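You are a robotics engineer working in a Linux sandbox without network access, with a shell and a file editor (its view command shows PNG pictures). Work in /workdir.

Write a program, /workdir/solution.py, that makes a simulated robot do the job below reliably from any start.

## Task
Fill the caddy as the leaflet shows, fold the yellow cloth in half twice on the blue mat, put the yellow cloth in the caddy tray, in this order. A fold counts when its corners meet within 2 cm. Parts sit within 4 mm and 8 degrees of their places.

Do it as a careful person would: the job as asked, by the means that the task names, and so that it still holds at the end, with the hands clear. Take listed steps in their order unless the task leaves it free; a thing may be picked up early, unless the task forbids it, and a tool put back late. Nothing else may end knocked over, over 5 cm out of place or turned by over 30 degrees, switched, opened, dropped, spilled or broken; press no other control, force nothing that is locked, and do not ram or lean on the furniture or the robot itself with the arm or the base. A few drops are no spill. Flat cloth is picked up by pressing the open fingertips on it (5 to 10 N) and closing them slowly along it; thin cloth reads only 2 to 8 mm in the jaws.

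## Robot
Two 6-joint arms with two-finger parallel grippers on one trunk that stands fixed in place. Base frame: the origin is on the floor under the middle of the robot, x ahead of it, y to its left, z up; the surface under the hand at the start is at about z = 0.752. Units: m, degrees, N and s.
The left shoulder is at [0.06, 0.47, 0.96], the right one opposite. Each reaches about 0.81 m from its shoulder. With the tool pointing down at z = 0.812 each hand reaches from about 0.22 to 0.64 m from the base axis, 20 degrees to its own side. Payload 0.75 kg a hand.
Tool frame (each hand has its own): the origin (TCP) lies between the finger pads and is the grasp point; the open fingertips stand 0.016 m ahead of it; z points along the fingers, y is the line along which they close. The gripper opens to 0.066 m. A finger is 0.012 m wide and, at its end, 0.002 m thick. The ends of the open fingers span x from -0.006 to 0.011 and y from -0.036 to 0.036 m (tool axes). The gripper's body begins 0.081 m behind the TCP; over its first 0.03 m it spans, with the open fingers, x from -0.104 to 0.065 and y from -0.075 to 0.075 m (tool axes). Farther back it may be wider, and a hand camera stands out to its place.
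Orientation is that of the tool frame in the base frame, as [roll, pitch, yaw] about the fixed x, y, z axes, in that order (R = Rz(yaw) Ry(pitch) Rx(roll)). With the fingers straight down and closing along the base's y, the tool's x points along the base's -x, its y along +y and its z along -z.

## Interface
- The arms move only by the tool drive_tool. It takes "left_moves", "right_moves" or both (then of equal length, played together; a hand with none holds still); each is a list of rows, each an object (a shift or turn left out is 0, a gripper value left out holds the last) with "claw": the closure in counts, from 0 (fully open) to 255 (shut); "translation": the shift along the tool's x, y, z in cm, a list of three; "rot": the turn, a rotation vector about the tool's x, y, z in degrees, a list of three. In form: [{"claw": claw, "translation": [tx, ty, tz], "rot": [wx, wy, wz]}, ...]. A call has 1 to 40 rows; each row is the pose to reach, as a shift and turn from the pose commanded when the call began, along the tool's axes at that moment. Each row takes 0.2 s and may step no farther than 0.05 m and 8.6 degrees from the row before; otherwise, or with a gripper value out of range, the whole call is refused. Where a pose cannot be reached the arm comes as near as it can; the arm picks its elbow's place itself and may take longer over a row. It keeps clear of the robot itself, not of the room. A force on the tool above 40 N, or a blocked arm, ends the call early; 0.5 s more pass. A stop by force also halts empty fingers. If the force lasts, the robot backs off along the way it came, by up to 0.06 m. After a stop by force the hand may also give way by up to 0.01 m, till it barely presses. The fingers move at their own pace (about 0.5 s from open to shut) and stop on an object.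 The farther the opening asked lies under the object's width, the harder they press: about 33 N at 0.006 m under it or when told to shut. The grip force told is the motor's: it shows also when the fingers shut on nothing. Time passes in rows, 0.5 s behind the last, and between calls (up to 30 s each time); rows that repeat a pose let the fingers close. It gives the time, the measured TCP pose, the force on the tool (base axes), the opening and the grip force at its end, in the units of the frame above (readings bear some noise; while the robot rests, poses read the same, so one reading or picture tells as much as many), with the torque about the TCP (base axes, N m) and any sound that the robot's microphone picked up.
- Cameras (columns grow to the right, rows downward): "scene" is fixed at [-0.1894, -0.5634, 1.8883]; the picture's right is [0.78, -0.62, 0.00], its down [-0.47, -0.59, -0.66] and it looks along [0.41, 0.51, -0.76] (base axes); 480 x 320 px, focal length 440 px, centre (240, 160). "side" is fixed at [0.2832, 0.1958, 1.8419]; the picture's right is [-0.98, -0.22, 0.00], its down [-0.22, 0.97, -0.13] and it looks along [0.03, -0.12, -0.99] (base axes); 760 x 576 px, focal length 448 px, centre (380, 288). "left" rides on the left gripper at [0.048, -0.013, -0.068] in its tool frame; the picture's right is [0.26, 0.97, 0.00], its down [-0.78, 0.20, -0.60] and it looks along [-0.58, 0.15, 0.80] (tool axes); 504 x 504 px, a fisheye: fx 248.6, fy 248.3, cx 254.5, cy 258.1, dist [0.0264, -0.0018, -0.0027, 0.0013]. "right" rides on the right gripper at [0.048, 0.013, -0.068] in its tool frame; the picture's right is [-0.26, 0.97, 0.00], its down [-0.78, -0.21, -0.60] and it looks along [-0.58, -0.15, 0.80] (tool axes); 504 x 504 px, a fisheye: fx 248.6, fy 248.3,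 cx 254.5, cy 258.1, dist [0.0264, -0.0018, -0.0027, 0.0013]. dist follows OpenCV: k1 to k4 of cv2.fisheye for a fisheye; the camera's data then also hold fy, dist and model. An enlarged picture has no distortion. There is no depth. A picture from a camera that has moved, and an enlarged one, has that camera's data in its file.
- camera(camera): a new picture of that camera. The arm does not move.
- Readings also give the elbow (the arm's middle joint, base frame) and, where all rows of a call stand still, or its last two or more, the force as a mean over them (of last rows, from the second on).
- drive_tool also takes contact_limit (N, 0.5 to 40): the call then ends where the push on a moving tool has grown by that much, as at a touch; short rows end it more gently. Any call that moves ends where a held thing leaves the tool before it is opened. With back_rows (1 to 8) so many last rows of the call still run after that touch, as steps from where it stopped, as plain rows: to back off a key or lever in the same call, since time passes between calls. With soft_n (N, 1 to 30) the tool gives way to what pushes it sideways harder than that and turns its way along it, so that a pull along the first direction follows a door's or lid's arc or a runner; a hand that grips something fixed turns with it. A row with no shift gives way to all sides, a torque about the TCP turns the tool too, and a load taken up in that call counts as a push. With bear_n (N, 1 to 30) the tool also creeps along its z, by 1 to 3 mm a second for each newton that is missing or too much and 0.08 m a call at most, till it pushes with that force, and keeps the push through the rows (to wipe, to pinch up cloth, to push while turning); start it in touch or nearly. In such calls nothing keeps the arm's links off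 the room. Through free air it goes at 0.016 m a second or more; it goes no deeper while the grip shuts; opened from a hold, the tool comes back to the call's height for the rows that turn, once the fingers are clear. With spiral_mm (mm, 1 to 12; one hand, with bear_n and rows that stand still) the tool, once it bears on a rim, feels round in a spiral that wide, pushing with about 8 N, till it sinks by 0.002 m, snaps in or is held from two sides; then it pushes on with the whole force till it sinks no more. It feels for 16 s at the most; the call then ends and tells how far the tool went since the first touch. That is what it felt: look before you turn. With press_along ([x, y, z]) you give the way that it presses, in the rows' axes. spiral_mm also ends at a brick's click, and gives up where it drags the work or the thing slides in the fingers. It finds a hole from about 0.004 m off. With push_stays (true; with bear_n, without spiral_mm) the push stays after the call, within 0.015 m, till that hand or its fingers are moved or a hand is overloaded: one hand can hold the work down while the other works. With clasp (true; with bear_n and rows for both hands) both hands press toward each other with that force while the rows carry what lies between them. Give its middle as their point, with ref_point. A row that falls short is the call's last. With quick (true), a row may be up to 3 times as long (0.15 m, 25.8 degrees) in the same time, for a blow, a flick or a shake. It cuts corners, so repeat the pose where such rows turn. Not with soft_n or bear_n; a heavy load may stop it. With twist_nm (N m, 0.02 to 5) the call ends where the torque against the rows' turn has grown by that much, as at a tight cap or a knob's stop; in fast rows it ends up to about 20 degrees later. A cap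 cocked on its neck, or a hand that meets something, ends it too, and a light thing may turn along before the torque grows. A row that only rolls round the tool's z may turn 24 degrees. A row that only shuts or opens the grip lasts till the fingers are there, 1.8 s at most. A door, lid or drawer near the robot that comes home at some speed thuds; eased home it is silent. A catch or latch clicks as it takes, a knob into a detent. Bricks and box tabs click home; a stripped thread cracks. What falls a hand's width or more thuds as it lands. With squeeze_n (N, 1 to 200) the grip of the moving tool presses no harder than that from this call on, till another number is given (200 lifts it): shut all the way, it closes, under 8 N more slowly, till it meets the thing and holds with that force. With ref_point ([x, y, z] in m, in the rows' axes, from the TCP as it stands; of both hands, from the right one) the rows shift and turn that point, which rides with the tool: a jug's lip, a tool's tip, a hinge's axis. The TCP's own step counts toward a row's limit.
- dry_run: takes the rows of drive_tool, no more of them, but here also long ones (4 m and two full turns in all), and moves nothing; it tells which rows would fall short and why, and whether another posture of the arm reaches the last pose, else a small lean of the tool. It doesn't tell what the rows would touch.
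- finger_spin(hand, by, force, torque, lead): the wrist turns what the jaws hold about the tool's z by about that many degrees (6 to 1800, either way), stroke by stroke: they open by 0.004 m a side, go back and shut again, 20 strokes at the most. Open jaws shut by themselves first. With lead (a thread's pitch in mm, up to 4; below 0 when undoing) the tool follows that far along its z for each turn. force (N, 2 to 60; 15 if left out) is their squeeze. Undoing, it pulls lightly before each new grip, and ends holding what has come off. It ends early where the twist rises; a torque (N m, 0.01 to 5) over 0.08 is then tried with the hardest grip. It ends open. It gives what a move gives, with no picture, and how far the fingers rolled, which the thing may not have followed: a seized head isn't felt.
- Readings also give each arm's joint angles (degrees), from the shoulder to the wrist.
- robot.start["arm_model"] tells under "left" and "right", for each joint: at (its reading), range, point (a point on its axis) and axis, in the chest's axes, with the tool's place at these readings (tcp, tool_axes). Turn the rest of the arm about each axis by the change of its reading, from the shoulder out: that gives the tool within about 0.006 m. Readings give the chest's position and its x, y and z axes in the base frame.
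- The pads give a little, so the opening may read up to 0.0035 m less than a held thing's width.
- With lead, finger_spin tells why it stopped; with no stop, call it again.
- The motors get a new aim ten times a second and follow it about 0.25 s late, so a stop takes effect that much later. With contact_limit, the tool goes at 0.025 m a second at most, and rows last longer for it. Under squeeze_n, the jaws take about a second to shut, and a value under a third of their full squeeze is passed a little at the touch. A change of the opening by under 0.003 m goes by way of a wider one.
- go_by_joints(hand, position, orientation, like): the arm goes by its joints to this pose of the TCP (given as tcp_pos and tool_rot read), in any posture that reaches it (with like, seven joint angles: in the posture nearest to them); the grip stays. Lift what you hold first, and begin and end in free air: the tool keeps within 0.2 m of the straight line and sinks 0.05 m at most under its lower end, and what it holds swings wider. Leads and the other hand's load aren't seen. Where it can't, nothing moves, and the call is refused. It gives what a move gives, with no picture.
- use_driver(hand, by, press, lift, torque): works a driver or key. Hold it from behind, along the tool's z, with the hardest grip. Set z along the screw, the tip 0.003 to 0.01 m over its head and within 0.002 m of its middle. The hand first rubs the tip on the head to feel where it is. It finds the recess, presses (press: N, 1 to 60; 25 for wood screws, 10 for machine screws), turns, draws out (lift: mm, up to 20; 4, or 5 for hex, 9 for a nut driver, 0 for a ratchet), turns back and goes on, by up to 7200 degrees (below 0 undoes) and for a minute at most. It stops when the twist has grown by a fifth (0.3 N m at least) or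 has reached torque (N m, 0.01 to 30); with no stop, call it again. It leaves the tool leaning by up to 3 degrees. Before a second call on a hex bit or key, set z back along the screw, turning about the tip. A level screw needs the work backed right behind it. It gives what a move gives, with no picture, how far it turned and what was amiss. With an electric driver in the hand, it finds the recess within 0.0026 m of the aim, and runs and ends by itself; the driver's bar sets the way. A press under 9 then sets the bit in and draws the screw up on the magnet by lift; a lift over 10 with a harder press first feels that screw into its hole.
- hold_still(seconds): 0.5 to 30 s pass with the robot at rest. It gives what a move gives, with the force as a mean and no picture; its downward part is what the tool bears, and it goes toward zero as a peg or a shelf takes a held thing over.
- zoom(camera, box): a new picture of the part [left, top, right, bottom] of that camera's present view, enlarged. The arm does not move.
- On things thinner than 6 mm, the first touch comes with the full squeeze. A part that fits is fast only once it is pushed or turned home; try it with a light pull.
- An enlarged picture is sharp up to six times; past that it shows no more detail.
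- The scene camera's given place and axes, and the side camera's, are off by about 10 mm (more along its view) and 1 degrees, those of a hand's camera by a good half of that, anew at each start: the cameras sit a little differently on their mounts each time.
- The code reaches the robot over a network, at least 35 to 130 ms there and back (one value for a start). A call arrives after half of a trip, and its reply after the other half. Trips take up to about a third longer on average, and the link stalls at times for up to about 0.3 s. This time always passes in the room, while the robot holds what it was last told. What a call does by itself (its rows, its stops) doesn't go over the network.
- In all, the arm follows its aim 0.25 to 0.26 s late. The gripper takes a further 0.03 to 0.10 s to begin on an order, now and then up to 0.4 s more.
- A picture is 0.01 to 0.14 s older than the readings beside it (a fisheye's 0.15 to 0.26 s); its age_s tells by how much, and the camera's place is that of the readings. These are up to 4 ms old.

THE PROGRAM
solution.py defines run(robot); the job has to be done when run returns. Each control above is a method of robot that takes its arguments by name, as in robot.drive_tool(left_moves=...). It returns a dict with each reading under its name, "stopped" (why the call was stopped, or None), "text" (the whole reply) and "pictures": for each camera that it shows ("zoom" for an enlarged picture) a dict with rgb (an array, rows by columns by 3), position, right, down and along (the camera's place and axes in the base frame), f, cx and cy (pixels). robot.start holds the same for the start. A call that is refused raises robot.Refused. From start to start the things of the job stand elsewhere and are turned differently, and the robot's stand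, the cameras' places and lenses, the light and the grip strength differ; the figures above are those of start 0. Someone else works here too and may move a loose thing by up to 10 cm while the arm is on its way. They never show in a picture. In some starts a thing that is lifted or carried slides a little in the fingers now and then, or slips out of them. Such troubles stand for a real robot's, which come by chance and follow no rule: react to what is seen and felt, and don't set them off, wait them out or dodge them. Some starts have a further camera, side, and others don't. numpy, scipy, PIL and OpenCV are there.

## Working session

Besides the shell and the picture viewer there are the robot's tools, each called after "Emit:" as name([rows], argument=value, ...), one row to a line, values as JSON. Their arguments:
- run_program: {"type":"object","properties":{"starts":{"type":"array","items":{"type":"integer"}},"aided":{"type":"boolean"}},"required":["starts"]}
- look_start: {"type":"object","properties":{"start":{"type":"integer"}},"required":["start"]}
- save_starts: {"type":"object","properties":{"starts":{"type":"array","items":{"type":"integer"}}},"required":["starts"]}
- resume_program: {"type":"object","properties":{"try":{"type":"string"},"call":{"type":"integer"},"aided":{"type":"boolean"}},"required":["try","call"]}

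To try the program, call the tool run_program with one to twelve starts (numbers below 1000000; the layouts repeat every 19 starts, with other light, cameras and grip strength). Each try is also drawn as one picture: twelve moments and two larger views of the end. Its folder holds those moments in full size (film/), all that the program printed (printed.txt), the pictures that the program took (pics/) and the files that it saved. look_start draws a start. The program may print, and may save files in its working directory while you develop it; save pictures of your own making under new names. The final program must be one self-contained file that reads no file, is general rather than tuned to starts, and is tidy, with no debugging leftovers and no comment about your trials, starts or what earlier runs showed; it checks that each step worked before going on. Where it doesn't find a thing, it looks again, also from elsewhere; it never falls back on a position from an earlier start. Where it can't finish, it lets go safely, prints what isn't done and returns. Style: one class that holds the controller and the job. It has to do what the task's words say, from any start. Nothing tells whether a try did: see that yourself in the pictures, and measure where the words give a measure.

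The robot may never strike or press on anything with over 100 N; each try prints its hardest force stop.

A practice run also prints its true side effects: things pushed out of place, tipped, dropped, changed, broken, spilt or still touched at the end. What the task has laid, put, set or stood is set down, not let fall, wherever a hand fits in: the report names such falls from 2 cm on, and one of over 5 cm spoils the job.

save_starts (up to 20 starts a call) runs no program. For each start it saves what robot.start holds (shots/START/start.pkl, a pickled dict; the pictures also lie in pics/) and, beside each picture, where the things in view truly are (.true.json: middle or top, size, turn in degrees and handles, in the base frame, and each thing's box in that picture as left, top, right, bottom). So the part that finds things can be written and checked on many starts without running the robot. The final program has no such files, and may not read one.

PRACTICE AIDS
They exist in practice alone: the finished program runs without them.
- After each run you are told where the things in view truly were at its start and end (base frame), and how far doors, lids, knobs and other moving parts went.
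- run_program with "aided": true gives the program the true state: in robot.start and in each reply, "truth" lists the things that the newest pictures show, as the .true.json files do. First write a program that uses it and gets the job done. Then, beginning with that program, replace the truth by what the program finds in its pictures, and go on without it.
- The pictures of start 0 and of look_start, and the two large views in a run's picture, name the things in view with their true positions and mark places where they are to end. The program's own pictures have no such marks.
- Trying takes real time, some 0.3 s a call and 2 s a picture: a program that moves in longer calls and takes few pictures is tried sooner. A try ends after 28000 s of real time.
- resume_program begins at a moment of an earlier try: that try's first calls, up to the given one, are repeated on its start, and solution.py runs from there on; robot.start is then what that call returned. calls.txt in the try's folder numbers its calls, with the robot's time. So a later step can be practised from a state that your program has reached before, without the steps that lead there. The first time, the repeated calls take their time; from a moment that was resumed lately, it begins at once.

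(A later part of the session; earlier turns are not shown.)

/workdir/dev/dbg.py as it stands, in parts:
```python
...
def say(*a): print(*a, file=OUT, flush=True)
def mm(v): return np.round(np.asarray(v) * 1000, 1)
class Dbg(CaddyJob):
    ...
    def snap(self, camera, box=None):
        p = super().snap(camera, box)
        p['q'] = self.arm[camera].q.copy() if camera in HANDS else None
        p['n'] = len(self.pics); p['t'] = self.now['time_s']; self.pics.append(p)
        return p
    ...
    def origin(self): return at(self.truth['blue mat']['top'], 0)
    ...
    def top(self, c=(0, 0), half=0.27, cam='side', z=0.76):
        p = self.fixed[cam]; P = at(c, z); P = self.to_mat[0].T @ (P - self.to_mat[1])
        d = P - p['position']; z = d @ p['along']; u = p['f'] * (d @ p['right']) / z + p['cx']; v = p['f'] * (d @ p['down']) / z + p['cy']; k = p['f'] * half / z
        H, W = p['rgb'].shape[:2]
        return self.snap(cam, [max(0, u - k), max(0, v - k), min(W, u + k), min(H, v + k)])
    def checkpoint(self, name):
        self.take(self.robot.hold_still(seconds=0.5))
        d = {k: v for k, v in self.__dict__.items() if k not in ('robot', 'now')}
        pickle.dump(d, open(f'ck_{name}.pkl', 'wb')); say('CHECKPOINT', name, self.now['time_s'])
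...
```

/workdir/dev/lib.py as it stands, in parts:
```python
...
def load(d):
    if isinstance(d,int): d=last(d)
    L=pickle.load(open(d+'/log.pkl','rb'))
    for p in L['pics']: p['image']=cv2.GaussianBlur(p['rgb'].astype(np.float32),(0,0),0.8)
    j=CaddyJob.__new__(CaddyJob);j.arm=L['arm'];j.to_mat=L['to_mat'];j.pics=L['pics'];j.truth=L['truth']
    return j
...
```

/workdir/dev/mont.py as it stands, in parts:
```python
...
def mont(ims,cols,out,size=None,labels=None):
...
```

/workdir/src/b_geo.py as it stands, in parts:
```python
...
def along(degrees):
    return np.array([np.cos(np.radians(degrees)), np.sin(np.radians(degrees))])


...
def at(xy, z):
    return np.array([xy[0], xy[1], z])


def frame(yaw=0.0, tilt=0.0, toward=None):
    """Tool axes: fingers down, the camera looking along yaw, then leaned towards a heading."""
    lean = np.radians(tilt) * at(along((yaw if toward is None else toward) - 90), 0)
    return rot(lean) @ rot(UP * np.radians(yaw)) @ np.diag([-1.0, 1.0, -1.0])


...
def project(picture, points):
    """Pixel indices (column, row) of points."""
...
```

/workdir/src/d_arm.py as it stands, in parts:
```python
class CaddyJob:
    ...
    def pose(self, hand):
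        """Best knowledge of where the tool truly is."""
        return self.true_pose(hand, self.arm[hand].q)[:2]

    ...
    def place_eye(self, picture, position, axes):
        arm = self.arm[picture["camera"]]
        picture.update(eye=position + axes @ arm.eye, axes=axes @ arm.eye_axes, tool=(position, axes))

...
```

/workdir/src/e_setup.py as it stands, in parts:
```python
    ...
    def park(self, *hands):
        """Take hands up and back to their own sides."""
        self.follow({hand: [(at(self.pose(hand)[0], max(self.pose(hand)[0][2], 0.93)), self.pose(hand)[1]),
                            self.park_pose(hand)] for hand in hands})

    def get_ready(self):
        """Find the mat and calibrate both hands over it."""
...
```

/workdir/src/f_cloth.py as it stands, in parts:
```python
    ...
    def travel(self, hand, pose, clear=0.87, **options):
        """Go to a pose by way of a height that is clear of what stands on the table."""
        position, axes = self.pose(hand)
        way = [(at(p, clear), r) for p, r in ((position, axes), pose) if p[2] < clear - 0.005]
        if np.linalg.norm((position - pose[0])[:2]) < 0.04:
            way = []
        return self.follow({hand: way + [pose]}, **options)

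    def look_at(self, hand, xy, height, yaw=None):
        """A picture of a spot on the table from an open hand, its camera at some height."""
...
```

```bash
cd /workdir; cat dev/dbg.py dev/build.sh dev/o.sh dev/lib.py dev/cl2.py dev/cl3.py dev/e15.py dev/e17.py dev/e19.py
```

```text
import pickle, os, time, traceback
np.set_printoptions(precision=4, suppress=True, linewidth=200)
OUT = open('out.txt', 'w')
def say(*a): print(*a, file=OUT, flush=True)
def mm(v): return np.round(np.asarray(v) * 1000, 1)
class Dbg(CaddyJob):
    n = 0; pics = []; truth = None
    def snap(self, camera, box=None):
        p = super().snap(camera, box)
        p['q'] = self.arm[camera].q.copy() if camera in HANDS else None
        p['n'] = len(self.pics); p['t'] = self.now['time_s']; self.pics.append(p)
        return p
    def take(self, reply):
        super().take(reply)
        if reply.get('truth'): self.truth = {**(self.truth or {}), **{t['name']: t for t in reply['truth']}}
        if reply.get('stopped'): say('   stopped', reply['time_s'], reply['stopped'][:90])
    def drive(self, paths, *a, **o):
        ok = super().drive(paths, *a, **o)
        for h, P in paths.items():
            miss = np.linalg.norm(self.true_pose(h, P[-1])[0] - self.pose(h)[0])
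            if ok and miss > 0.03: say('   MISS', h, mm(miss), self.now['text'][:160].replace('\n', ' '))
        return ok
    def learn_pose(self, p):
        a = self.pose(p['camera']); super().learn_pose(p); b = self.pose(p['camera'])
        if p['edge_fit'] < 0.8 or np.linalg.norm(b[0] - a[0]) > 0.003: say('   look', p['n'], p['camera'], 'fit %.2f sur %.1f' % (p['edge_fit'], p.get('surprise', 0)), 'd', mm(b[0] - a[0]), np.degrees(turn_of(b[1] @ a[1].T)).round(2))
    def origin(self): return at(self.truth['blue mat']['top'], 0)
    def show(self, h, tag=''):
        r = self.now; say(tag, 't', r['time_s'], h, mm(self.pose(h)[0]), 'F', r[h + '_force'], 'gap', r[h + '_finger_gap'], r[h + '_gripper_force'])
    def top(self, c=(0, 0), half=0.27, cam='side', z=0.76):
        p = self.fixed[cam]; P = at(c, z); P = self.to_mat[0].T @ (P - self.to_mat[1])
        d = P - p['position']; z = d @ p['along']; u = p['f'] * (d @ p['right']) / z + p['cx']; v = p['f'] * (d @ p['down']) / z + p['cy']; k = p['f'] * half / z
        H, W = p['rgb'].shape[:2]
        return self.snap(cam, [max(0, u - k), max(0, v - k), min(W, u + k), min(H, v + k)])
    def checkpoint(self, name):
        self.take(self.robot.hold_still(seconds=0.5))
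        d = {k: v for k, v in self.__dict__.items() if k not in ('robot', 'now')}
        pickle.dump(d, open(f'ck_{name}.pkl', 'wb')); say('CHECKPOINT', name, self.now['time_s'])
    @classmethod
    def begin(cls, robot, ck=None):
        if ck is None:
            j = cls(robot); j.fixed = {k: v for k, v in robot.start['pictures'].items() if k not in HANDS}; return j
        j = cls.__new__(cls); j.__dict__.update(pickle.load(open(ck, 'rb'))); j.robot = robot; j.take(robot.start); return j
    def dump(self):
        pickle.dump(dict(pics=[{k: v for k, v in p.items() if k != 'image'} for p in self.pics], arm=self.arm, to_mat=self.to_mat, truth=self.truth), open('log.pkl', 'wb'))
def run(robot):
    j = Dbg.begin(robot, globals().get('CK'))
    try: experiment(j)
    except Exception: say(traceback.format_exc()); print('EXC')
    j.dump()
#!/bin/bash
# usage: build.sh experiment.py ...
cd /workdir; cat $(ls src/*.py | grep -v z_run) dev/dbg.py "$@" > solution.py; python3 -m py_compile solution.py
#!/bin/bash
# o.sh start range size
cd /workdir; d=$(ls -d runs/*_start$1|tail -1); echo $d; cat $d/out.txt; tail -1 $d/calls.txt; python3 dev/v.py $1 "${2:-range(40)}" ${3:-400}
import sys,glob,pickle,os
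sys.path.insert(0,'/workdir/dev')
from mont import mont
exec(''.join(open(f).read() for f in sorted(glob.glob('/workdir/src/*.py'))))
np.set_printoptions(precision=2,suppress=True,linewidth=200)
def last(s): return sorted(glob.glob(f'/workdir/runs/*_start{s}'))[-1]
def load(d):
    if isinstance(d,int): d=last(d)
    L=pickle.load(open(d+'/log.pkl','rb'))
    for p in L['pics']: p['image']=cv2.GaussianBlur(p['rgb'].astype(np.float32),(0,0),0.8)
    j=CaddyJob.__new__(CaddyJob);j.arm=L['arm'];j.to_mat=L['to_mat'];j.pics=L['pics'];j.truth=L['truth']
    return j
def bgr(p,g=0.8): return np.ascontiguousarray((255*(p['rgb'][...,::-1]/255.)**g).astype('uint8'))
def cl(j,c=(0.0,0.03),half=0.25,tag='',keep=True):
    j.top(c,half)
    if not keep: j.pics.pop()
    if not j.truth: return
    c=j.truth['yellow cloth'];C=np.array(c['own_corners'])-j.origin()
    say('cloth',tag,'pic',len(j.pics)-1,mm(C).round().astype(int).tolist(),'sides',mm(np.linalg.norm(C-np.roll(C,-1,0),axis=1)).round(),c['lies_open'],c['top_z']);return C
def span(j): return np.linalg.norm(j.tip('left')-j.tip('right'))
def take_tip(j,h,xy,away,gap=0.036,d=0.03,z=MAT_TOP,tries=3):
    for _ in range(tries):
        p=j.look_at(h,xy,0.17);o=cloth_outline(p);o=o[np.linalg.norm(o-xy,axis=1)<0.06]
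        xy=o[np.argmax(o@away)];D=disc(0.04);m=on_cloth(p,xy+D);u=unit(D[m].mean(0));g=xy+u*d
        out=j.outward(h,g);yaw=out+np.clip(wrap(heading(u)-out,180),-50,50)
        ok=j.pinch(h,g,yaw,gap,z);say('  take',h,j.now['time_s'],'tip',mm(xy),'angle',round(m.mean()*360),'u',round(heading(u)),'yaw',round(yaw),'tilt',np.degrees(np.arccos(-j.pose(h)[1][2,2])).round(),ok,j.gap(h),j.now[h+'_gripper_force'])
        if ok: return yaw
        gap+=0.008;d+=0.005
    raise RuntimeError('no pinch')
def release(j,hands,gap=0.04,up=0.06,back=(0,0)):
    j.jaws(hands,gap,2);j.follow({h:[(j.pose(h)[0]+at(back,up),j.pose(h)[1])] for h in hands},pace=0.02)
def pair(x,w,z,mid=None):
    mid=max(0,w/2-0.15) if mid is None else mid
    return {h:np.array([x,mid+SIDE[h]*w/2,z]) for h in HANDS}
def ways(*P): return {h:[p[h] for p in P] for h in HANDS}
def lay2(j,yaws):
    w=max(0.2,span(j)-0.02)
    j.carry(ways({h:j.tip(h)+UP*0.08 for h in HANDS},pair(0.02,w,1.07)),yaws,rest=2)
    while w<0.46:
        w+=0.025;j.carry(ways(pair(0.02,w,1.07)),yaws,rest=1,pace=0.02);say('   span',mm(w),mm(span(j)),j.gap('left'),j.gap('right'))
        if w-span(j)>0.01:break
    w=span(j);cl(j,keep=False)
    j.carry(ways(pair(0.13,w,1.07)),yaws,rest=3);j.top((0.05,0),0.3,'scene',.92)
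    j.carry(ways(pair(0.09,w,1.01),pair(-0.075,w,0.83),pair(-0.165,w,0.762)),yaws,rest=1,pace=0.025)
    return w
def drop_of(j,h,holder):
    p=j.snap(h);top=j.tip(holder)
    parts=blobs(cloth_mask(p['image']),200);w=rays(p,outline(parts[0])[0])
    t=(w[:,:2]@(top-p['eye'])[:2])/(w[:,:2]**2).sum(1);z=p['eye'][2]+t*w[:,2]
    return top[2]-z.min()
def lay2(j,yaws,drop=0.27):
    w=max(0.2,span(j)-0.02)
    j.carry(ways({h:j.tip(h)+UP*0.08 for h in HANDS},pair(0.02,w,1.07)),yaws,rest=2)
    while w<0.46:
        w+=0.025;j.carry(ways(pair(0.02,w,1.07)),yaws,rest=1,pace=0.02);say('   span',mm(w),mm(span(j)),j.gap('left'),j.gap('right'))
        if w-span(j)>0.01:break
    w=span(j);cl(j,keep=False);z=MAT_TOP+drop
    j.carry(ways(pair(0.14,w,1.07),pair(0.14,w,z+0.01)),yaws,rest=2);j.top((0.05,0),0.3,'scene',.92)
    j.carry(ways(pair(0.06,w,z-0.035),pair(-0.06,w,0.86),pair(-0.17,w,0.762)),yaws,rest=1,pace=0.025)
    return w
def corner_of(j,h,xy,away,height=0.17):
    p=j.look_at(h,xy,height);o=cloth_outline(p);o=o[np.linalg.norm(o-xy,axis=1)<0.06]
    xy=o[np.argmax(o@away)];D=disc(0.04);m=on_cloth(p,xy+D);return xy,unit(D[m].mean(0)),m.mean()*360
def pinchx(j,h,g,close,gap,force=7,rows=8,roll=0,slide=0,bear=False,z=MAT_TOP,tilt=0):
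    """close: unit vector (inward) along which the fingers close; roll>0 lowers the outer finger; slide: share by which TCP moves inward"""
    out=j.outward(h,g);yaw=out+wrap(heading(close)+90-out,180)
    P,R=j.tip_pose(h,at(g,z),yaw,yaw,tilt);R=rot(np.radians(roll)*at(along(heading(close)-90),0))@R;P=at(g,z)-R[:,2]*TIP_AHEAD
    above=(P+0.025*UP,R);j.travel(h,above,gap=gap,rest=1);j.settle({h:above},0.002)
    j.drive({h:j.joint_path(h,[(P+k*UP,R) for k in[0.018,0.011,0.007,0.004,0.001,0.001,0.001]])},pushes=[0,0,0,0,force/2,force,force])
    a=mm(j.tip(h)-at(g,z));F=j.now[h+'_force'][2]
    if bear: j.jaws([h],0,rows=rows,bear_n=force,press_along=(-R[2]).tolist());ok=not j.now['stopped']
    else:
        S=np.linspace(0,1,rows+1)[1:].tolist()+[1,1]
        ok=j.drive({h:j.joint_path(h,[(P+0.001*UP+at(close,0)*slide*gap/2*s,R) for s in S])},[gap*(1-s) for s in S],[force+0.3*(k%2) for k in range(len(S))])
    b=mm(j.tip(h)-at(g,z));g1=j.gap(h);f1=j.now[h+'_gripper_force']
    j.follow({h:[(j.pose(h)[0]+0.02*UP,R)]},pace=0.008,gap=0,rest=1)
    say('   press',a,F,'shut',ok,b,g1,f1,'up',j.gap(h),j.now[h+'_gripper_force'],'HELD' if j.holds(h) else 'empty')
    return j.holds(h)
def own(j):
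    j.top((0,0.03),0.25);j.pics.pop();return np.array(j.truth['yellow cloth']['own_corners'])-j.origin()
def cl(j,c=(0.0,0.03),half=0.25,tag='',keep=True):
    j.top(c,half)
    if not keep: j.pics.pop()
    if not j.truth: return
    c=j.truth['yellow cloth'];C=np.array(c['own_corners'])-j.origin()
    say('cloth',tag,'pic',len(j.pics)-1,mm(C).round().astype(int).tolist(),'sides',mm(np.linalg.norm(C-np.roll(C,-1,0),axis=1)).round(),c['lies_open'],c['top_z']);return C
def span(j): return np.linalg.norm(j.tip('left')-j.tip('right'))
def release(j,hands,gap=0.03,up=0.06,back=(0,0)):
    j.jaws(hands,gap,2);j.follow({h:[(j.pose(h)[0]+at(back,up),j.pose(h)[1])] for h in hands},pace=0.02)
def pair(x,w,z,yaw=90,mid=None):
    mid=max(0,w/2-0.15) if mid is None else mid
    return {h:(np.array([x,mid+SIDE[h]*w/2,z]),-SIDE[h]*yaw) for h in HANDS}
def ways(*P): return {h:[p[h] for p in P] for h in HANDS}
def corner_of(j,h,xy,away,height=0.17):
    p=j.look_at(h,xy,height);o=cloth_outline(p);o=o[np.linalg.norm(o-xy,axis=1)<0.06];j.pics.pop()
    xy=o[np.argmax(o@away)];D=disc(0.04);m=on_cloth(p,xy+D);return xy,unit(D[m].mean(0)),m.mean()*360
def take(j,h,xy,away,**o):
    for k in range(3):
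        xy,u,ang=corner_of(j,h,np.array(xy)[:2],away);ok=j.scoop(h,xy,u,**o);say('  scoop',h,j.now['time_s'],mm(xy),'u',round(heading(u)),'ang',round(ang),'tilt',np.degrees(np.arccos(-j.pose(h)[1][2,2])).round(),ok,j.gap(h),j.now[h+'_gripper_force'])
        if ok: return xy
    raise RuntimeError('no scoop')
def lay2(j,drop=0.285,far=0.14,near=-0.15):
    w=max(0.2,span(j)-0.02)
    j.carry(ways({h:(j.tip(h)+UP*0.08,-SIDE[h]*70) for h in HANDS},pair(0.02,w,1.07)),rest=2)
    while w<0.46:
        w+=0.02;j.carry(ways(pair(0.02,w,1.07)),rest=1,pace=0.02);say('   span',mm(w),mm(span(j)),j.gap('left'),j.gap('right'))
        if w-span(j)>0.01:break
    w=span(j)-0.004;cl(j,keep=False);z=MAT_TOP+drop
    j.carry(ways(pair(far,w,1.07),pair(far,w,z+0.005)),rest=2);j.top((0.05,0),0.3,'scene',.92)
    j.carry(ways(pair(far-0.07,w,z-0.045),pair(near+0.1,w,0.86),pair(near+0.03,w,0.785,115),pair(near,w,0.760,135)),rest=1,pace=0.025)
    return w
CK='/workdir/runs/009_start3/ck_ready.pkl'
def experiment(j):
    L,Rr='left','right';yaws={L:-35,Rr:35}
    p=j.look_at(L,np.array([0.1,0.32]),0.32);o=cloth_outline(p,0.765);c=o.mean(0);t=o[np.argmax((o-c)@along(-40))]
    take_tip(j,L,t,unit(t-c),z=TABLE_TOP,gap=0.04,d=0.025);del j.pics[:]
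    j.carry({L:[j.tip(L)+UP*0.3,np.array([-0.03,-0.13,1.2])]},yaws,rest=1)
    j.move(Rr,np.array([-0.16,-0.33,0.88]),frame(57,20),rest=2);d=drop_of(j,Rr,L);say('drop',d);cl(j,keep=False)
    z=MAT_TOP+d
    j.carry({L:[np.array(p) for p in((-0.03,-0.13,z+0.01),(-0.02,0.0,z-0.04),(0,0.1,z-0.11),(0.04,0.1+d-0.11,0.775))]},yaws,pace=0.025);end=j.tip(L)
    p=j.look_at(Rr,np.array([-0.02,0.0]),0.27);o=cloth_outline(p);t=o[np.argmax(np.linalg.norm(o-end[:2],axis=1))];cl(j)
    j.checkpoint('trail')
    take_tip(j,Rr,t,unit(t-end[:2]))
    w=lay2(j,yaws,0.25);release(j,[L])
    p=j.look_at(L,np.array([0,0.03]),0.35);o=cloth_outline(p);t=o[np.argmax(o[:,0])];cl(j);j.checkpoint('tri')
    take_tip(j,L,t,along(0))
    w=lay2(j,yaws);j.checkpoint('held');release(j,HANDS,back=(-0.02,0));j.park(*HANDS);cl(j);j.checkpoint('laid')
CK='/workdir/runs/019_start3/ck_laid.pkl'
def experiment(j):
    L,Rr='left','right'
    take(j,L,(0.057,0.19),along(50));take(j,Rr,(0.087,-0.101),along(-40))
    lay2(j);j.top((0,0),0.25,'scene',.78);release(j,HANDS);j.park(*HANDS);C=cl(j);j.checkpoint('flat')
    k={(h,f):np.argmax(C[:,:2]@[f,SIDE[h]]) for h in HANDS for f in(1,-1)}
    for h in HANDS: take(j,h,C[k[h,1]],unit(np.array([1,SIDE[h]])))
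    S={h:j.tip(h) for h in HANDS};E={h:C[k[h,-1]]+np.array([.0125,-.0125*SIDE[h],.009]) for h in HANDS}
    j.carry({h:[(S[h]+(E[h]-S[h])*s+UP*z,-SIDE[h]*(45+90*s)) for s,z in((.1,.05),(.3,.09),(.5,.1),(.7,.08),(.9,.035),(1,0))] for h in HANDS},pace=0.02,rest=1)
    j.settle({h:j.tip_pose(h,E[h],-SIDE[h]*135) for h in HANDS},0.002);j.top((0,0),0.25,'scene',.78);cl(j,keep=False)
    release(j,HANDS);j.park(*HANDS);C=cl(j);say('err',[mm(np.linalg.norm(C[k[h,1]]-C[k[h,-1]])) for h in HANDS]);j.checkpoint('fold1')
CK='/workdir/runs/021_start3/ck_fold1.pkl'
def experiment(j):
    L,Rr='left','right'
    p=j.look_at(L,np.array([-0.02,0.0]),0.45,0);o=cloth_outline(p);x0,x1=o[:,0].min(),o[:,0].max();xm=(x0+x1)/2
    m=o[abs(o[:,0]-xm)<0.01];yl,yr=m[:,1].max(),m[:,1].min();say(mm([x0,x1,yl,yr]))
    ok=j.scoop(L,np.array([xm,yl]),along(-90),inside=0.03,gap=0.04,yaw=0);say(ok,j.gap(L));j.snap(L,[120,90,390,360])
    S=j.tip(L);E=np.array([xm,yr+0.02,0.765])
    j.carry({L:[(S+(E-S)*s+UP*z,0) for s,z in((.1,.06),(.3,.1),(.5,.115))]},pace=0.02,rest=1);j.top((-0.05,0),0.2,'scene',.78)
    j.carry({L:[(S+(E-S)*s+UP*z,0) for s,z in((.7,.095),(.9,.045),(1,0))]},pace=0.02,rest=1);j.top((-0.05,0),0.2,'scene',.78)
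    release(j,[L]);j.park(L);C=cl(j,(-0.05,-0.05),0.17);j.checkpoint('fold2')
    p=j.look_at(Rr,np.array([-0.09,-0.07]),0.3,0);o=cloth_outline(p);y0,y1=o[:,1].min(),o[:,1].max();ym=(y0+y1)/2
    m=o[abs(o[:,1]-ym)<0.01];x0,x1=m[:,0].min(),m[:,0].max();say(mm([x0,x1,y0,y1]))
    ok=j.scoop(Rr,np.array([x0,ym]),along(0),inside=0.035,gap=0.048,yaw=90);say(ok,j.gap(Rr));j.snap(Rr,[120,90,390,360])
    j.carry({Rr:[((x0+0.06,ym,0.85),90),((x0+0.12,ym,0.96),90),((0.0,-0.31,0.98),90)]},pace=0.025,rest=2);j.top((-0.05,-0.25),0.25,'scene',.85);cl(j,keep=False)
    j.carry({Rr:[((0.0,-0.31,0.89),90),((-0.05,-0.31,0.85),90),((-0.1,-0.31,0.8),90),((-0.122,-0.31,0.768),90)]},pace=0.02,rest=2)
    release(j,[Rr]);j.park(Rr);j.move(Rr,j.pose(Rr)[0]+[-0.1,-0.15,0]);C=cl(j,(-0.05,-0.3),0.17)
```

```bash
cd /workdir; ls shots/3 shots/3/pics; python3 -c "
import json
d=json.load(open('shots/3/pics/000_side.true.json'))
print(json.dumps(d)[:3000])
"
```

```text
shots/3:
pics
start.pkl

shots/3/pics:
000_left.json
000_left.png
000_left.true.json
000_right.json
000_right.png
000_right.true.json
000_scene.json
000_scene.png
000_scene.true.json
000_side.json
000_side.png
000_side.true.json
{"time_s": 0.0, "things": [{"name": "screen mist bottle", "centre": [0.319, 0.275, 0.806], "size": [0.032, 0.032, 0.112], "yaw": 108.0, "tilt": 0, "foot_top_z": [0.75, 0.862], "box": [238, 268, 267, 300]}, {"name": "dusting brush", "centre": [0.279, 0.461, 0.796], "size": [0.03, 0.03, 0.093], "yaw": -12.0, "tilt": 0, "foot_top_z": [0.75, 0.843], "box": [140, 222, 174, 253]}, {"name": "swab box", "centre": [0.307, 0.341, 0.79], "size": [0.026, 0.026, 0.08], "yaw": 126.0, "tilt": 0, "foot_top_z": [0.75, 0.83], "box": [206, 254, 234, 281]}, {"name": "lens pen", "centre": [0.364, 0.424, 0.796], "size": [0.02,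 0.02, 0.092], "yaw": -70.0, "tilt": 0, "foot_top_z": [0.75, 0.842], "box": [193, 200, 218, 229]}, {"name": "dropper bottle", "centre": [0.374, 0.321, 0.793], "size": [0.023, 0.023, 0.086], "yaw": -69.0, "tilt": 0, "foot_top_z": [0.75, 0.836], "box": [246, 235, 265, 258]}, {"name": "yellow cloth", "centre": [0.585, 0.385, 0.767], "corners": [[0.476, 0.425, 0.757], [0.496, 0.336, 0.754], [0.674, 0.347, 0.751], [0.641, 0.499, 0.753]], "top_z": 0.812, "own_corners": [[0.476, 0.425, 0.757], [0.505, 0.346, 0.751], [0.647, 0.308, 0.751], [0.627, 0.471, 0.769]], "lies_open": 0.32, "box": [253, 90, 364, 197]}, {"name": "blue mat", "top": [0.47, 0.04, 0.752], "size": [0.36, 0.36], "yaw": -90.0}, {"name": "caddy tray", "top": [0.405, -0.27, 0.754], "size": [0.19, 0.19], "yaw": -90.0}, {"name": "cleaning caddy", "centre": [0.433, -0.27, 0.767], "size": [0.2, 0.256, 0.034], "yaw": -90.0, "tilt": 0, "foot_top_z": [0.75, 0.784], "box": [458, 334, 649, 537]}]}
```

View /workdir/start0/pics/000_side.png

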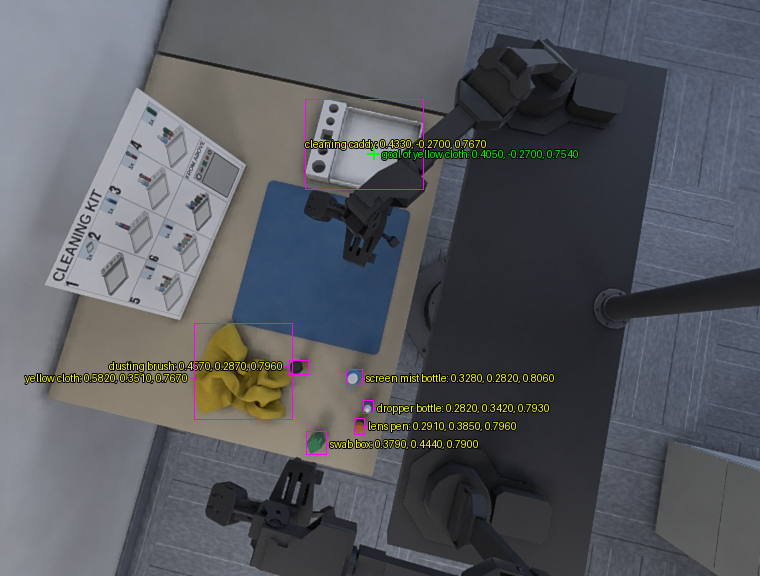

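```bash
cd /workdir; cat dev/mont.py dev/v.py; python3 - <<'E'
import json,numpy as np
for s in range(19):
    d=json.load(open(f'shots/{s}/pics/000_side.true.json'))
    T={t['name']:t for t in d['things']}
    m=np.array(T['blue mat']['top'][:2])
    print(s,' '.join('%s(%4d,%4d)'%(n[:4],*(1000*(np.array(T[n]['centre'][:2])-m))) for n in ['screen mist bottle','dusting brush','swab box','lens pen','dropper bottle','yellow cloth','cleaning caddy'] if n in T),T['swab box']['yaw'] if 'swab box' in T else None,T['blue mat']['yaw'],T['cleaning caddy']['yaw'], [n for n in T if n not in ['screen mist bottle','dusting brush','swab box','lens pen','dropper bottle','yellow cloth','cleaning caddy','blue mat','caddy tray']])
E
```

```text
import cv2,numpy as np,sys
def mont(ims,cols,out,size=None,labels=None):
    ims=[cv2.imread(i) if isinstance(i,str) else i for i in ims]
    if size: ims=[cv2.resize(i,size,interpolation=cv2.INTER_AREA if i.shape[1]>size[0] else cv2.INTER_CUBIC) for i in ims]
    ims=[np.ascontiguousarray(i if i.ndim==3 else cv2.cvtColor(i,cv2.COLOR_GRAY2BGR)) for i in ims]
    if labels:
        for i,l in zip(ims,labels): cv2.putText(i,str(l),(4,16),0,0.55,(0,255,255),2)
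    h=max(i.shape[0] for i in ims);w=max(i.shape[1] for i in ims)
    rows=(len(ims)+cols-1)//cols
    o=np.zeros((rows*h,cols*w,3),np.uint8)
    for k,i in enumerate(ims):
        o[k//cols*h:k//cols*h+i.shape[0],k%cols*w:k%cols*w+i.shape[1]]=i
    cv2.imwrite(out,o)
from lib import *
a=sys.argv[1];d=last(int(a)) if a.isdigit() else a
j=load(d);I=eval(sys.argv[2]) if len(sys.argv)>2 else range(len(j.pics));I=[i%len(j.pics) for i in I if i<len(j.pics)]
S=int(sys.argv[3]) if len(sys.argv)>3 else 400
def fit(im):
    k=S/max(im.shape[:2]);return cv2.resize(im,None,fx=k,fy=k,interpolation=cv2.INTER_AREA)
mont([fit(bgr(j.pics[i])) for i in I],min(len(I),1600//S),'v/a.png',labels=[f"{i} {j.pics[i]['t']}" for i in I])
0 scre(-141, 241) dust( -12, 246) swab( -90, 404) lens(-179, 345) drop(-188, 302) yell( 111, 311) clea( -36,-310) 41.0 -90.0 -90.0 []
1 scre( -18, 257) dust( -70, 107) swab(-108, 304) lens(-178, 260) drop(-110, 223) yell(  85, 316) clea( -36,-310) 110.0 -90.0 -90.0 []
2 scre(-160,  40) dust( -21, 231) swab(-151, 305) lens(  28, 408) drop( -83, 275) yell( 111, 311) clea( -36,-310) -116.0 -90.0 -90.0 []
3 scre(-150, 235) dust(-190, 421) swab(-162, 301) lens(-105, 384) drop( -95, 281) yell( 114, 345) clea( -36,-310) 126.0 -90.0 -90.0 []
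4 scre( -72,  99) dust( -62, 390) swab(-127, 240) lens(-122, 387) drop(-160, 311) yell(  97, 337) clea( -36,-310) -170.0 -90.0 -90.0 []
5 scre(-118, 306) dust( -37, 161) swab(-149, 403) lens( -10, 412) drop( -57, 241) yell(  76, 318) clea( -36,-310) 56.0 -90.0 -90.0 []
6 scre( -32, 274) dust(-120, 304) swab( -42, 389) lens(  20, 234) drop(-191, 396) yell(  92, 327) clea( -36,-310) -172.0 -90.0 -90.0 []
7 scre(-141,  97) dust(-195, 254) swab(-135, 219) lens(  -5, 334) drop( -73, 258) yell(  94, 324) clea( -36,-310) -111.0 -90.0 -90.0 []
8 scre(-151, 244) dust( -35, 322) swab(-161, 403) lens( -96, 261) drop(-119, 145) yell( 111, 311) clea( -36,-310) -109.0 -90.0 -90.0 ['leaflet']
9 scre(-140, 274) dust(-182, 360) swab(-197, 224) lens(-193, 303) drop(-114, 219) yell(  97, 306) clea( -36,-310) 23.0 -90.0 -90.0 []
10 scre( -66,  49) dust( -48, 237) swab(-134, 113) lens(-138, 289) drop(-187, 307) yell(  85, 311) clea( -36,-310) -7.0 -90.0 -90.0 []
11 scre( -27, 374) dust( -21, 260) swab( -49, 435) lens(-141, 276) drop( -67,  80) yell(  89, 325) clea( -36,-310) -139.0 -90.0 -90.0 []
12 scre( -53, 277) dust(-173, 326) swab(-180, 223) lens( -72, 374) drop(-130, 213) yell(  85, 306) clea( -36,-310) 45.0 -90.0 -90.0 []
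13 scre(-138, 214) dust(  38, 227) swab(  28, 415) lens( -75, 368) drop(-166, 333) yell(  95, 320) clea( -36,-310) 104.0 -90.0 -90.0 []
14 scre( -55, 412) dust(-195, 231) swab( -33, 147) lens(  -8, 319) drop(-151, 300) yell( 111, 311) clea( -36,-310) 39.0 -90.0 -90.0 []
15 scre(  -7, 241) dust( -92, 247) swab(-162, 358) lens( -68, 307) drop( -19, 327) yell( 111, 311) clea( -36,-310) -170.0 -90.0 -90.0 []
16 scre(-187, 308) dust( -53, 399) swab(-122, 369) lens( -52, 299) drop( -41, 219) yell( 111, 311) clea( -36,-310) 115.0 -90.0 -90.0 []
17 scre(  -1, 210) dust( -52, 379) swab( -64, 256) lens(-200, 265) drop( -68, 304) yell( 111, 311) clea( -36,-310) -64.0 -90.0 -90.0 ['leaflet']
18 scre(  47, 146) dust(-102, 308) swab(-131, 416) lens( -79, 410) drop( -47, 285) yell(  88, 330) clea( -36,-310) 117.0 -90.0 -90.0 []
```

```bash
cd /workdir; python3 - <<'E'
import sys;sys.path.insert(0,'dev')
from mont import mont
mont([f'shots/{s}/pics/000_left.png' for s in (1,3,5,9,15,17)],3,'v/a.png',labels=[1,3,5,9,15,17])
E
cat > dev/e20.py <<'E'
def zoom_at(j,h,P,half):
    p=dict(j.robot.start['pictures'][h]);pos,ax=j.pose(h);p['camera']=h;j.place_eye(p,pos,ax)
    u=project(p,P);k=p['f']*half/np.linalg.norm(P-p['eye'])
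    return j.snap(h,np.clip([u[0]-k,u[1]-k,u[0]+k,u[1]+k],0,504))
def experiment(j):
    L,R='left','right'
    j.get_ready();j.top()
    j.look_at(L,np.array([-0.02,0.1]),0.35,0);j.look_at(L,np.array([-0.08,0.27]),0.38,-60)
    j.checkpoint('ready')
    o=j.origin()
    for n in ['screen mist bottle','dusting brush','swab box','lens pen','dropper bottle']:
        c=np.array(j.truth[n]['centre'])-o;say(n,mm(c))
        for yaw in(0,-90):
            ax=frame(yaw,0);j.travel(L,(at(c[:2]-0.09*along(yaw),0.885),ax),rest=2);j.snap(L);zoom_at(j,L,c,0.07)
    j.park(L)
    for xy,hh,yaw in(((-0.02,-0.1),0.3,0),((-0.03,-0.27),0.35,40),((0.06,-0.3),0.25,90),((0.06,-0.3),0.2,0)):
        j.look_at(R,np.array(xy),hh,yaw);zoom_at(j,R,np.array([0.06,-0.31,0.784]),0.11)
E
dev/build.sh dev/e20.py
```

```text
(no output)
```

View /workdir/v/a.png

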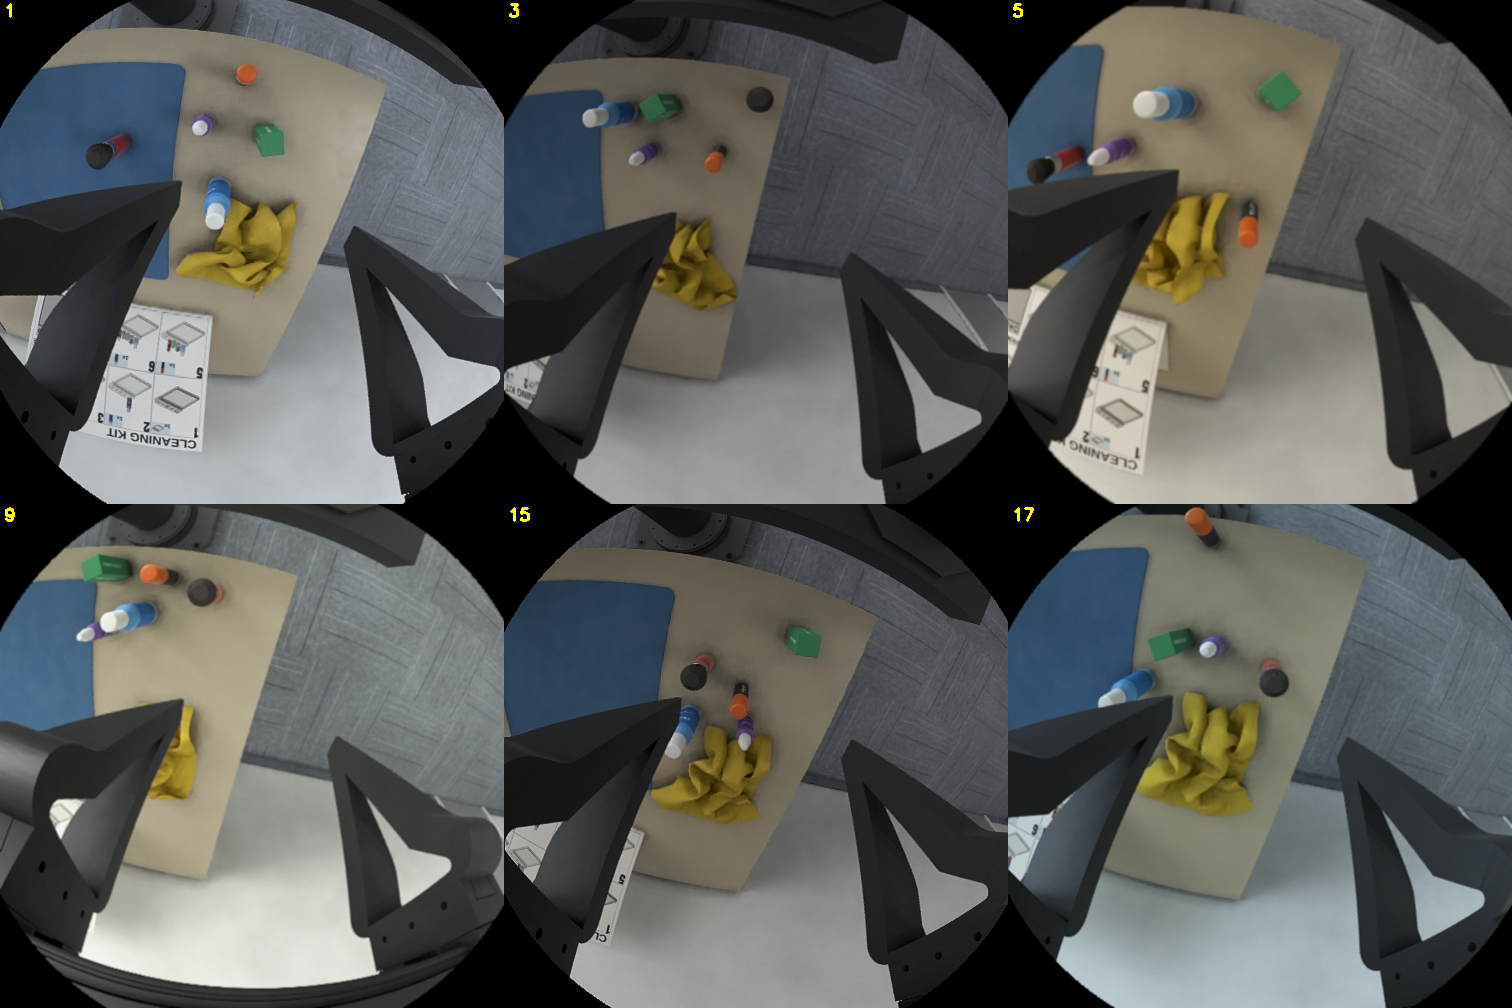

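Emit:
run_program(starts=[1,18], aided=true)

```text
start 1: the program ran to its end; ended at 79 s after 58 calls; force stops 0; side effects: none; picture: runs/024_start1/film.png
truly, at the start (base frame, m): screen mist bottle middle [0.451, 0.297, 0.806], turned -11.0 degrees; dusting brush middle [0.399, 0.148, 0.798], turned -103.0 degrees; swab box middle [0.361, 0.344, 0.79], turned 110.0 degrees; lens pen middle [0.292, 0.3, 0.796], turned -77.0 degrees; dropper bottle middle [0.359, 0.263, 0.793], turned -81.0 degrees; yellow cloth middle [0.555, 0.356, 0.767], its own corners [[0.454, 0.421, 0.751], [0.464, 0.313, 0.751], [0.621, 0.26, 0.751], [0.623, 0.382, 0.805]], 30% lying open; blue mat top [0.47, 0.04, 0.752], turned -90.0 degrees; caddy tray top [0.405, -0.27, 0.754], turned -90.0 degrees; cleaning caddy middle [0.433, -0.27, 0.767], turned -90.0 degrees
truly, at the end (base frame, m): screen mist bottle middle [0.451, 0.297, 0.806], turned -11.0 degrees; dusting brush middle [0.399, 0.148, 0.798], turned -103.0 degrees; swab box middle [0.361, 0.344, 0.79], turned 110.0 degrees; lens pen middle [0.292, 0.3, 0.796], turned -77.0 degrees; dropper bottle middle [0.359, 0.263, 0.793], turned -81.0 degrees; yellow cloth middle [0.555, 0.356, 0.767], its own corners [[0.454, 0.421, 0.751], [0.464, 0.313, 0.751], [0.621, 0.26, 0.751], [0.623, 0.382, 0.805]], 30% lying open; blue mat top [0.47, 0.04, 0.752], turned -90.0 degrees; caddy tray top [0.405, -0.27, 0.754], turned -90.0 degrees; cleaning caddy middle [0.433, -0.27, 0.767], turned -90.0 degrees

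start 18: the program ran to its end; ended at 81 s after 58 calls; force stops 0; side effects: none; picture: runs/024_start18/film.png
truly, at the start (base frame, m): screen mist bottle middle [0.467, 0.236, 0.808], turned 46.0 degrees; dusting brush middle [0.317, 0.398, 0.796], turned 86.0 degrees; swab box middle [0.289, 0.506, 0.79], turned 117.0 degrees; lens pen middle [0.34, 0.5, 0.796], turned -83.0 degrees; dropper bottle middle [0.372, 0.375, 0.793], turned -39.0 degrees; yellow cloth middle [0.508, 0.421, 0.769], its own corners [[0.395, 0.459, 0.757], [0.431, 0.383, 0.751], [0.56, 0.335, 0.751], [0.571, 0.525, 0.751]], 34% lying open; blue mat top [0.42, 0.09, 0.752], turned -90.0 degrees; caddy tray top [0.355, -0.22, 0.754], turned -90.0 degrees; cleaning caddy middle [0.383, -0.22, 0.767], turned -90.0 degrees
truly, at the end (base frame, m): screen mist bottle middle [0.467, 0.236, 0.808], turned 46.0 degrees; dusting brush middle [0.317, 0.398, 0.796], turned 86.0 degrees; swab box middle [0.289, 0.506, 0.79], turned 117.0 degrees; lens pen middle [0.34, 0.5, 0.796], turned -83.0 degrees; dropper bottle middle [0.372, 0.375, 0.793], turned -39.0 degrees; yellow cloth middle [0.508, 0.421, 0.769], its own corners [[0.395, 0.459, 0.757], [0.431, 0.383, 0.751], [0.56, 0.335, 0.751], [0.571, 0.525, 0.751]], 34% lying open; blue mat top [0.42, 0.09, 0.752], turned -90.0 degrees; caddy tray top [0.355, -0.22, 0.754], turned -90.0 degrees; cleaning caddy middle [0.383, -0.22, 0.767], turned -90.0 degrees
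```

```bash
cd /workdir; cat runs/024_start18/out.txt; python3 dev/v.py 18 "range(7,27)" 320; cp v/a.png v/b.png;  python3 dev/v.py 18 "[5,6]+list(range(27,36))" 400
```

```text
   look 2 right fit 1.00 sur 2.1 d [-6.6  3.6 -4.4] [-3.43 -1.51  2.78]
   look 4 left fit 1.00 sur 1.4 d [-12.1   4.8   0.4] [-0.85  2.32 -1.14]
   look 7 left fit 0.90 sur 2.2 d [3.  3.4 0.9] [ 0.03 -0.29 -0.  ]
CHECKPOINT ready 21.5
screen mist bottle [ 47. 146. 808.]
dusting brush [-103.  308.  796.]
swab box [-131.  416.  790.]
lens pen [-80. 410. 796.]
dropper bottle [-48. 285. 793.]
```

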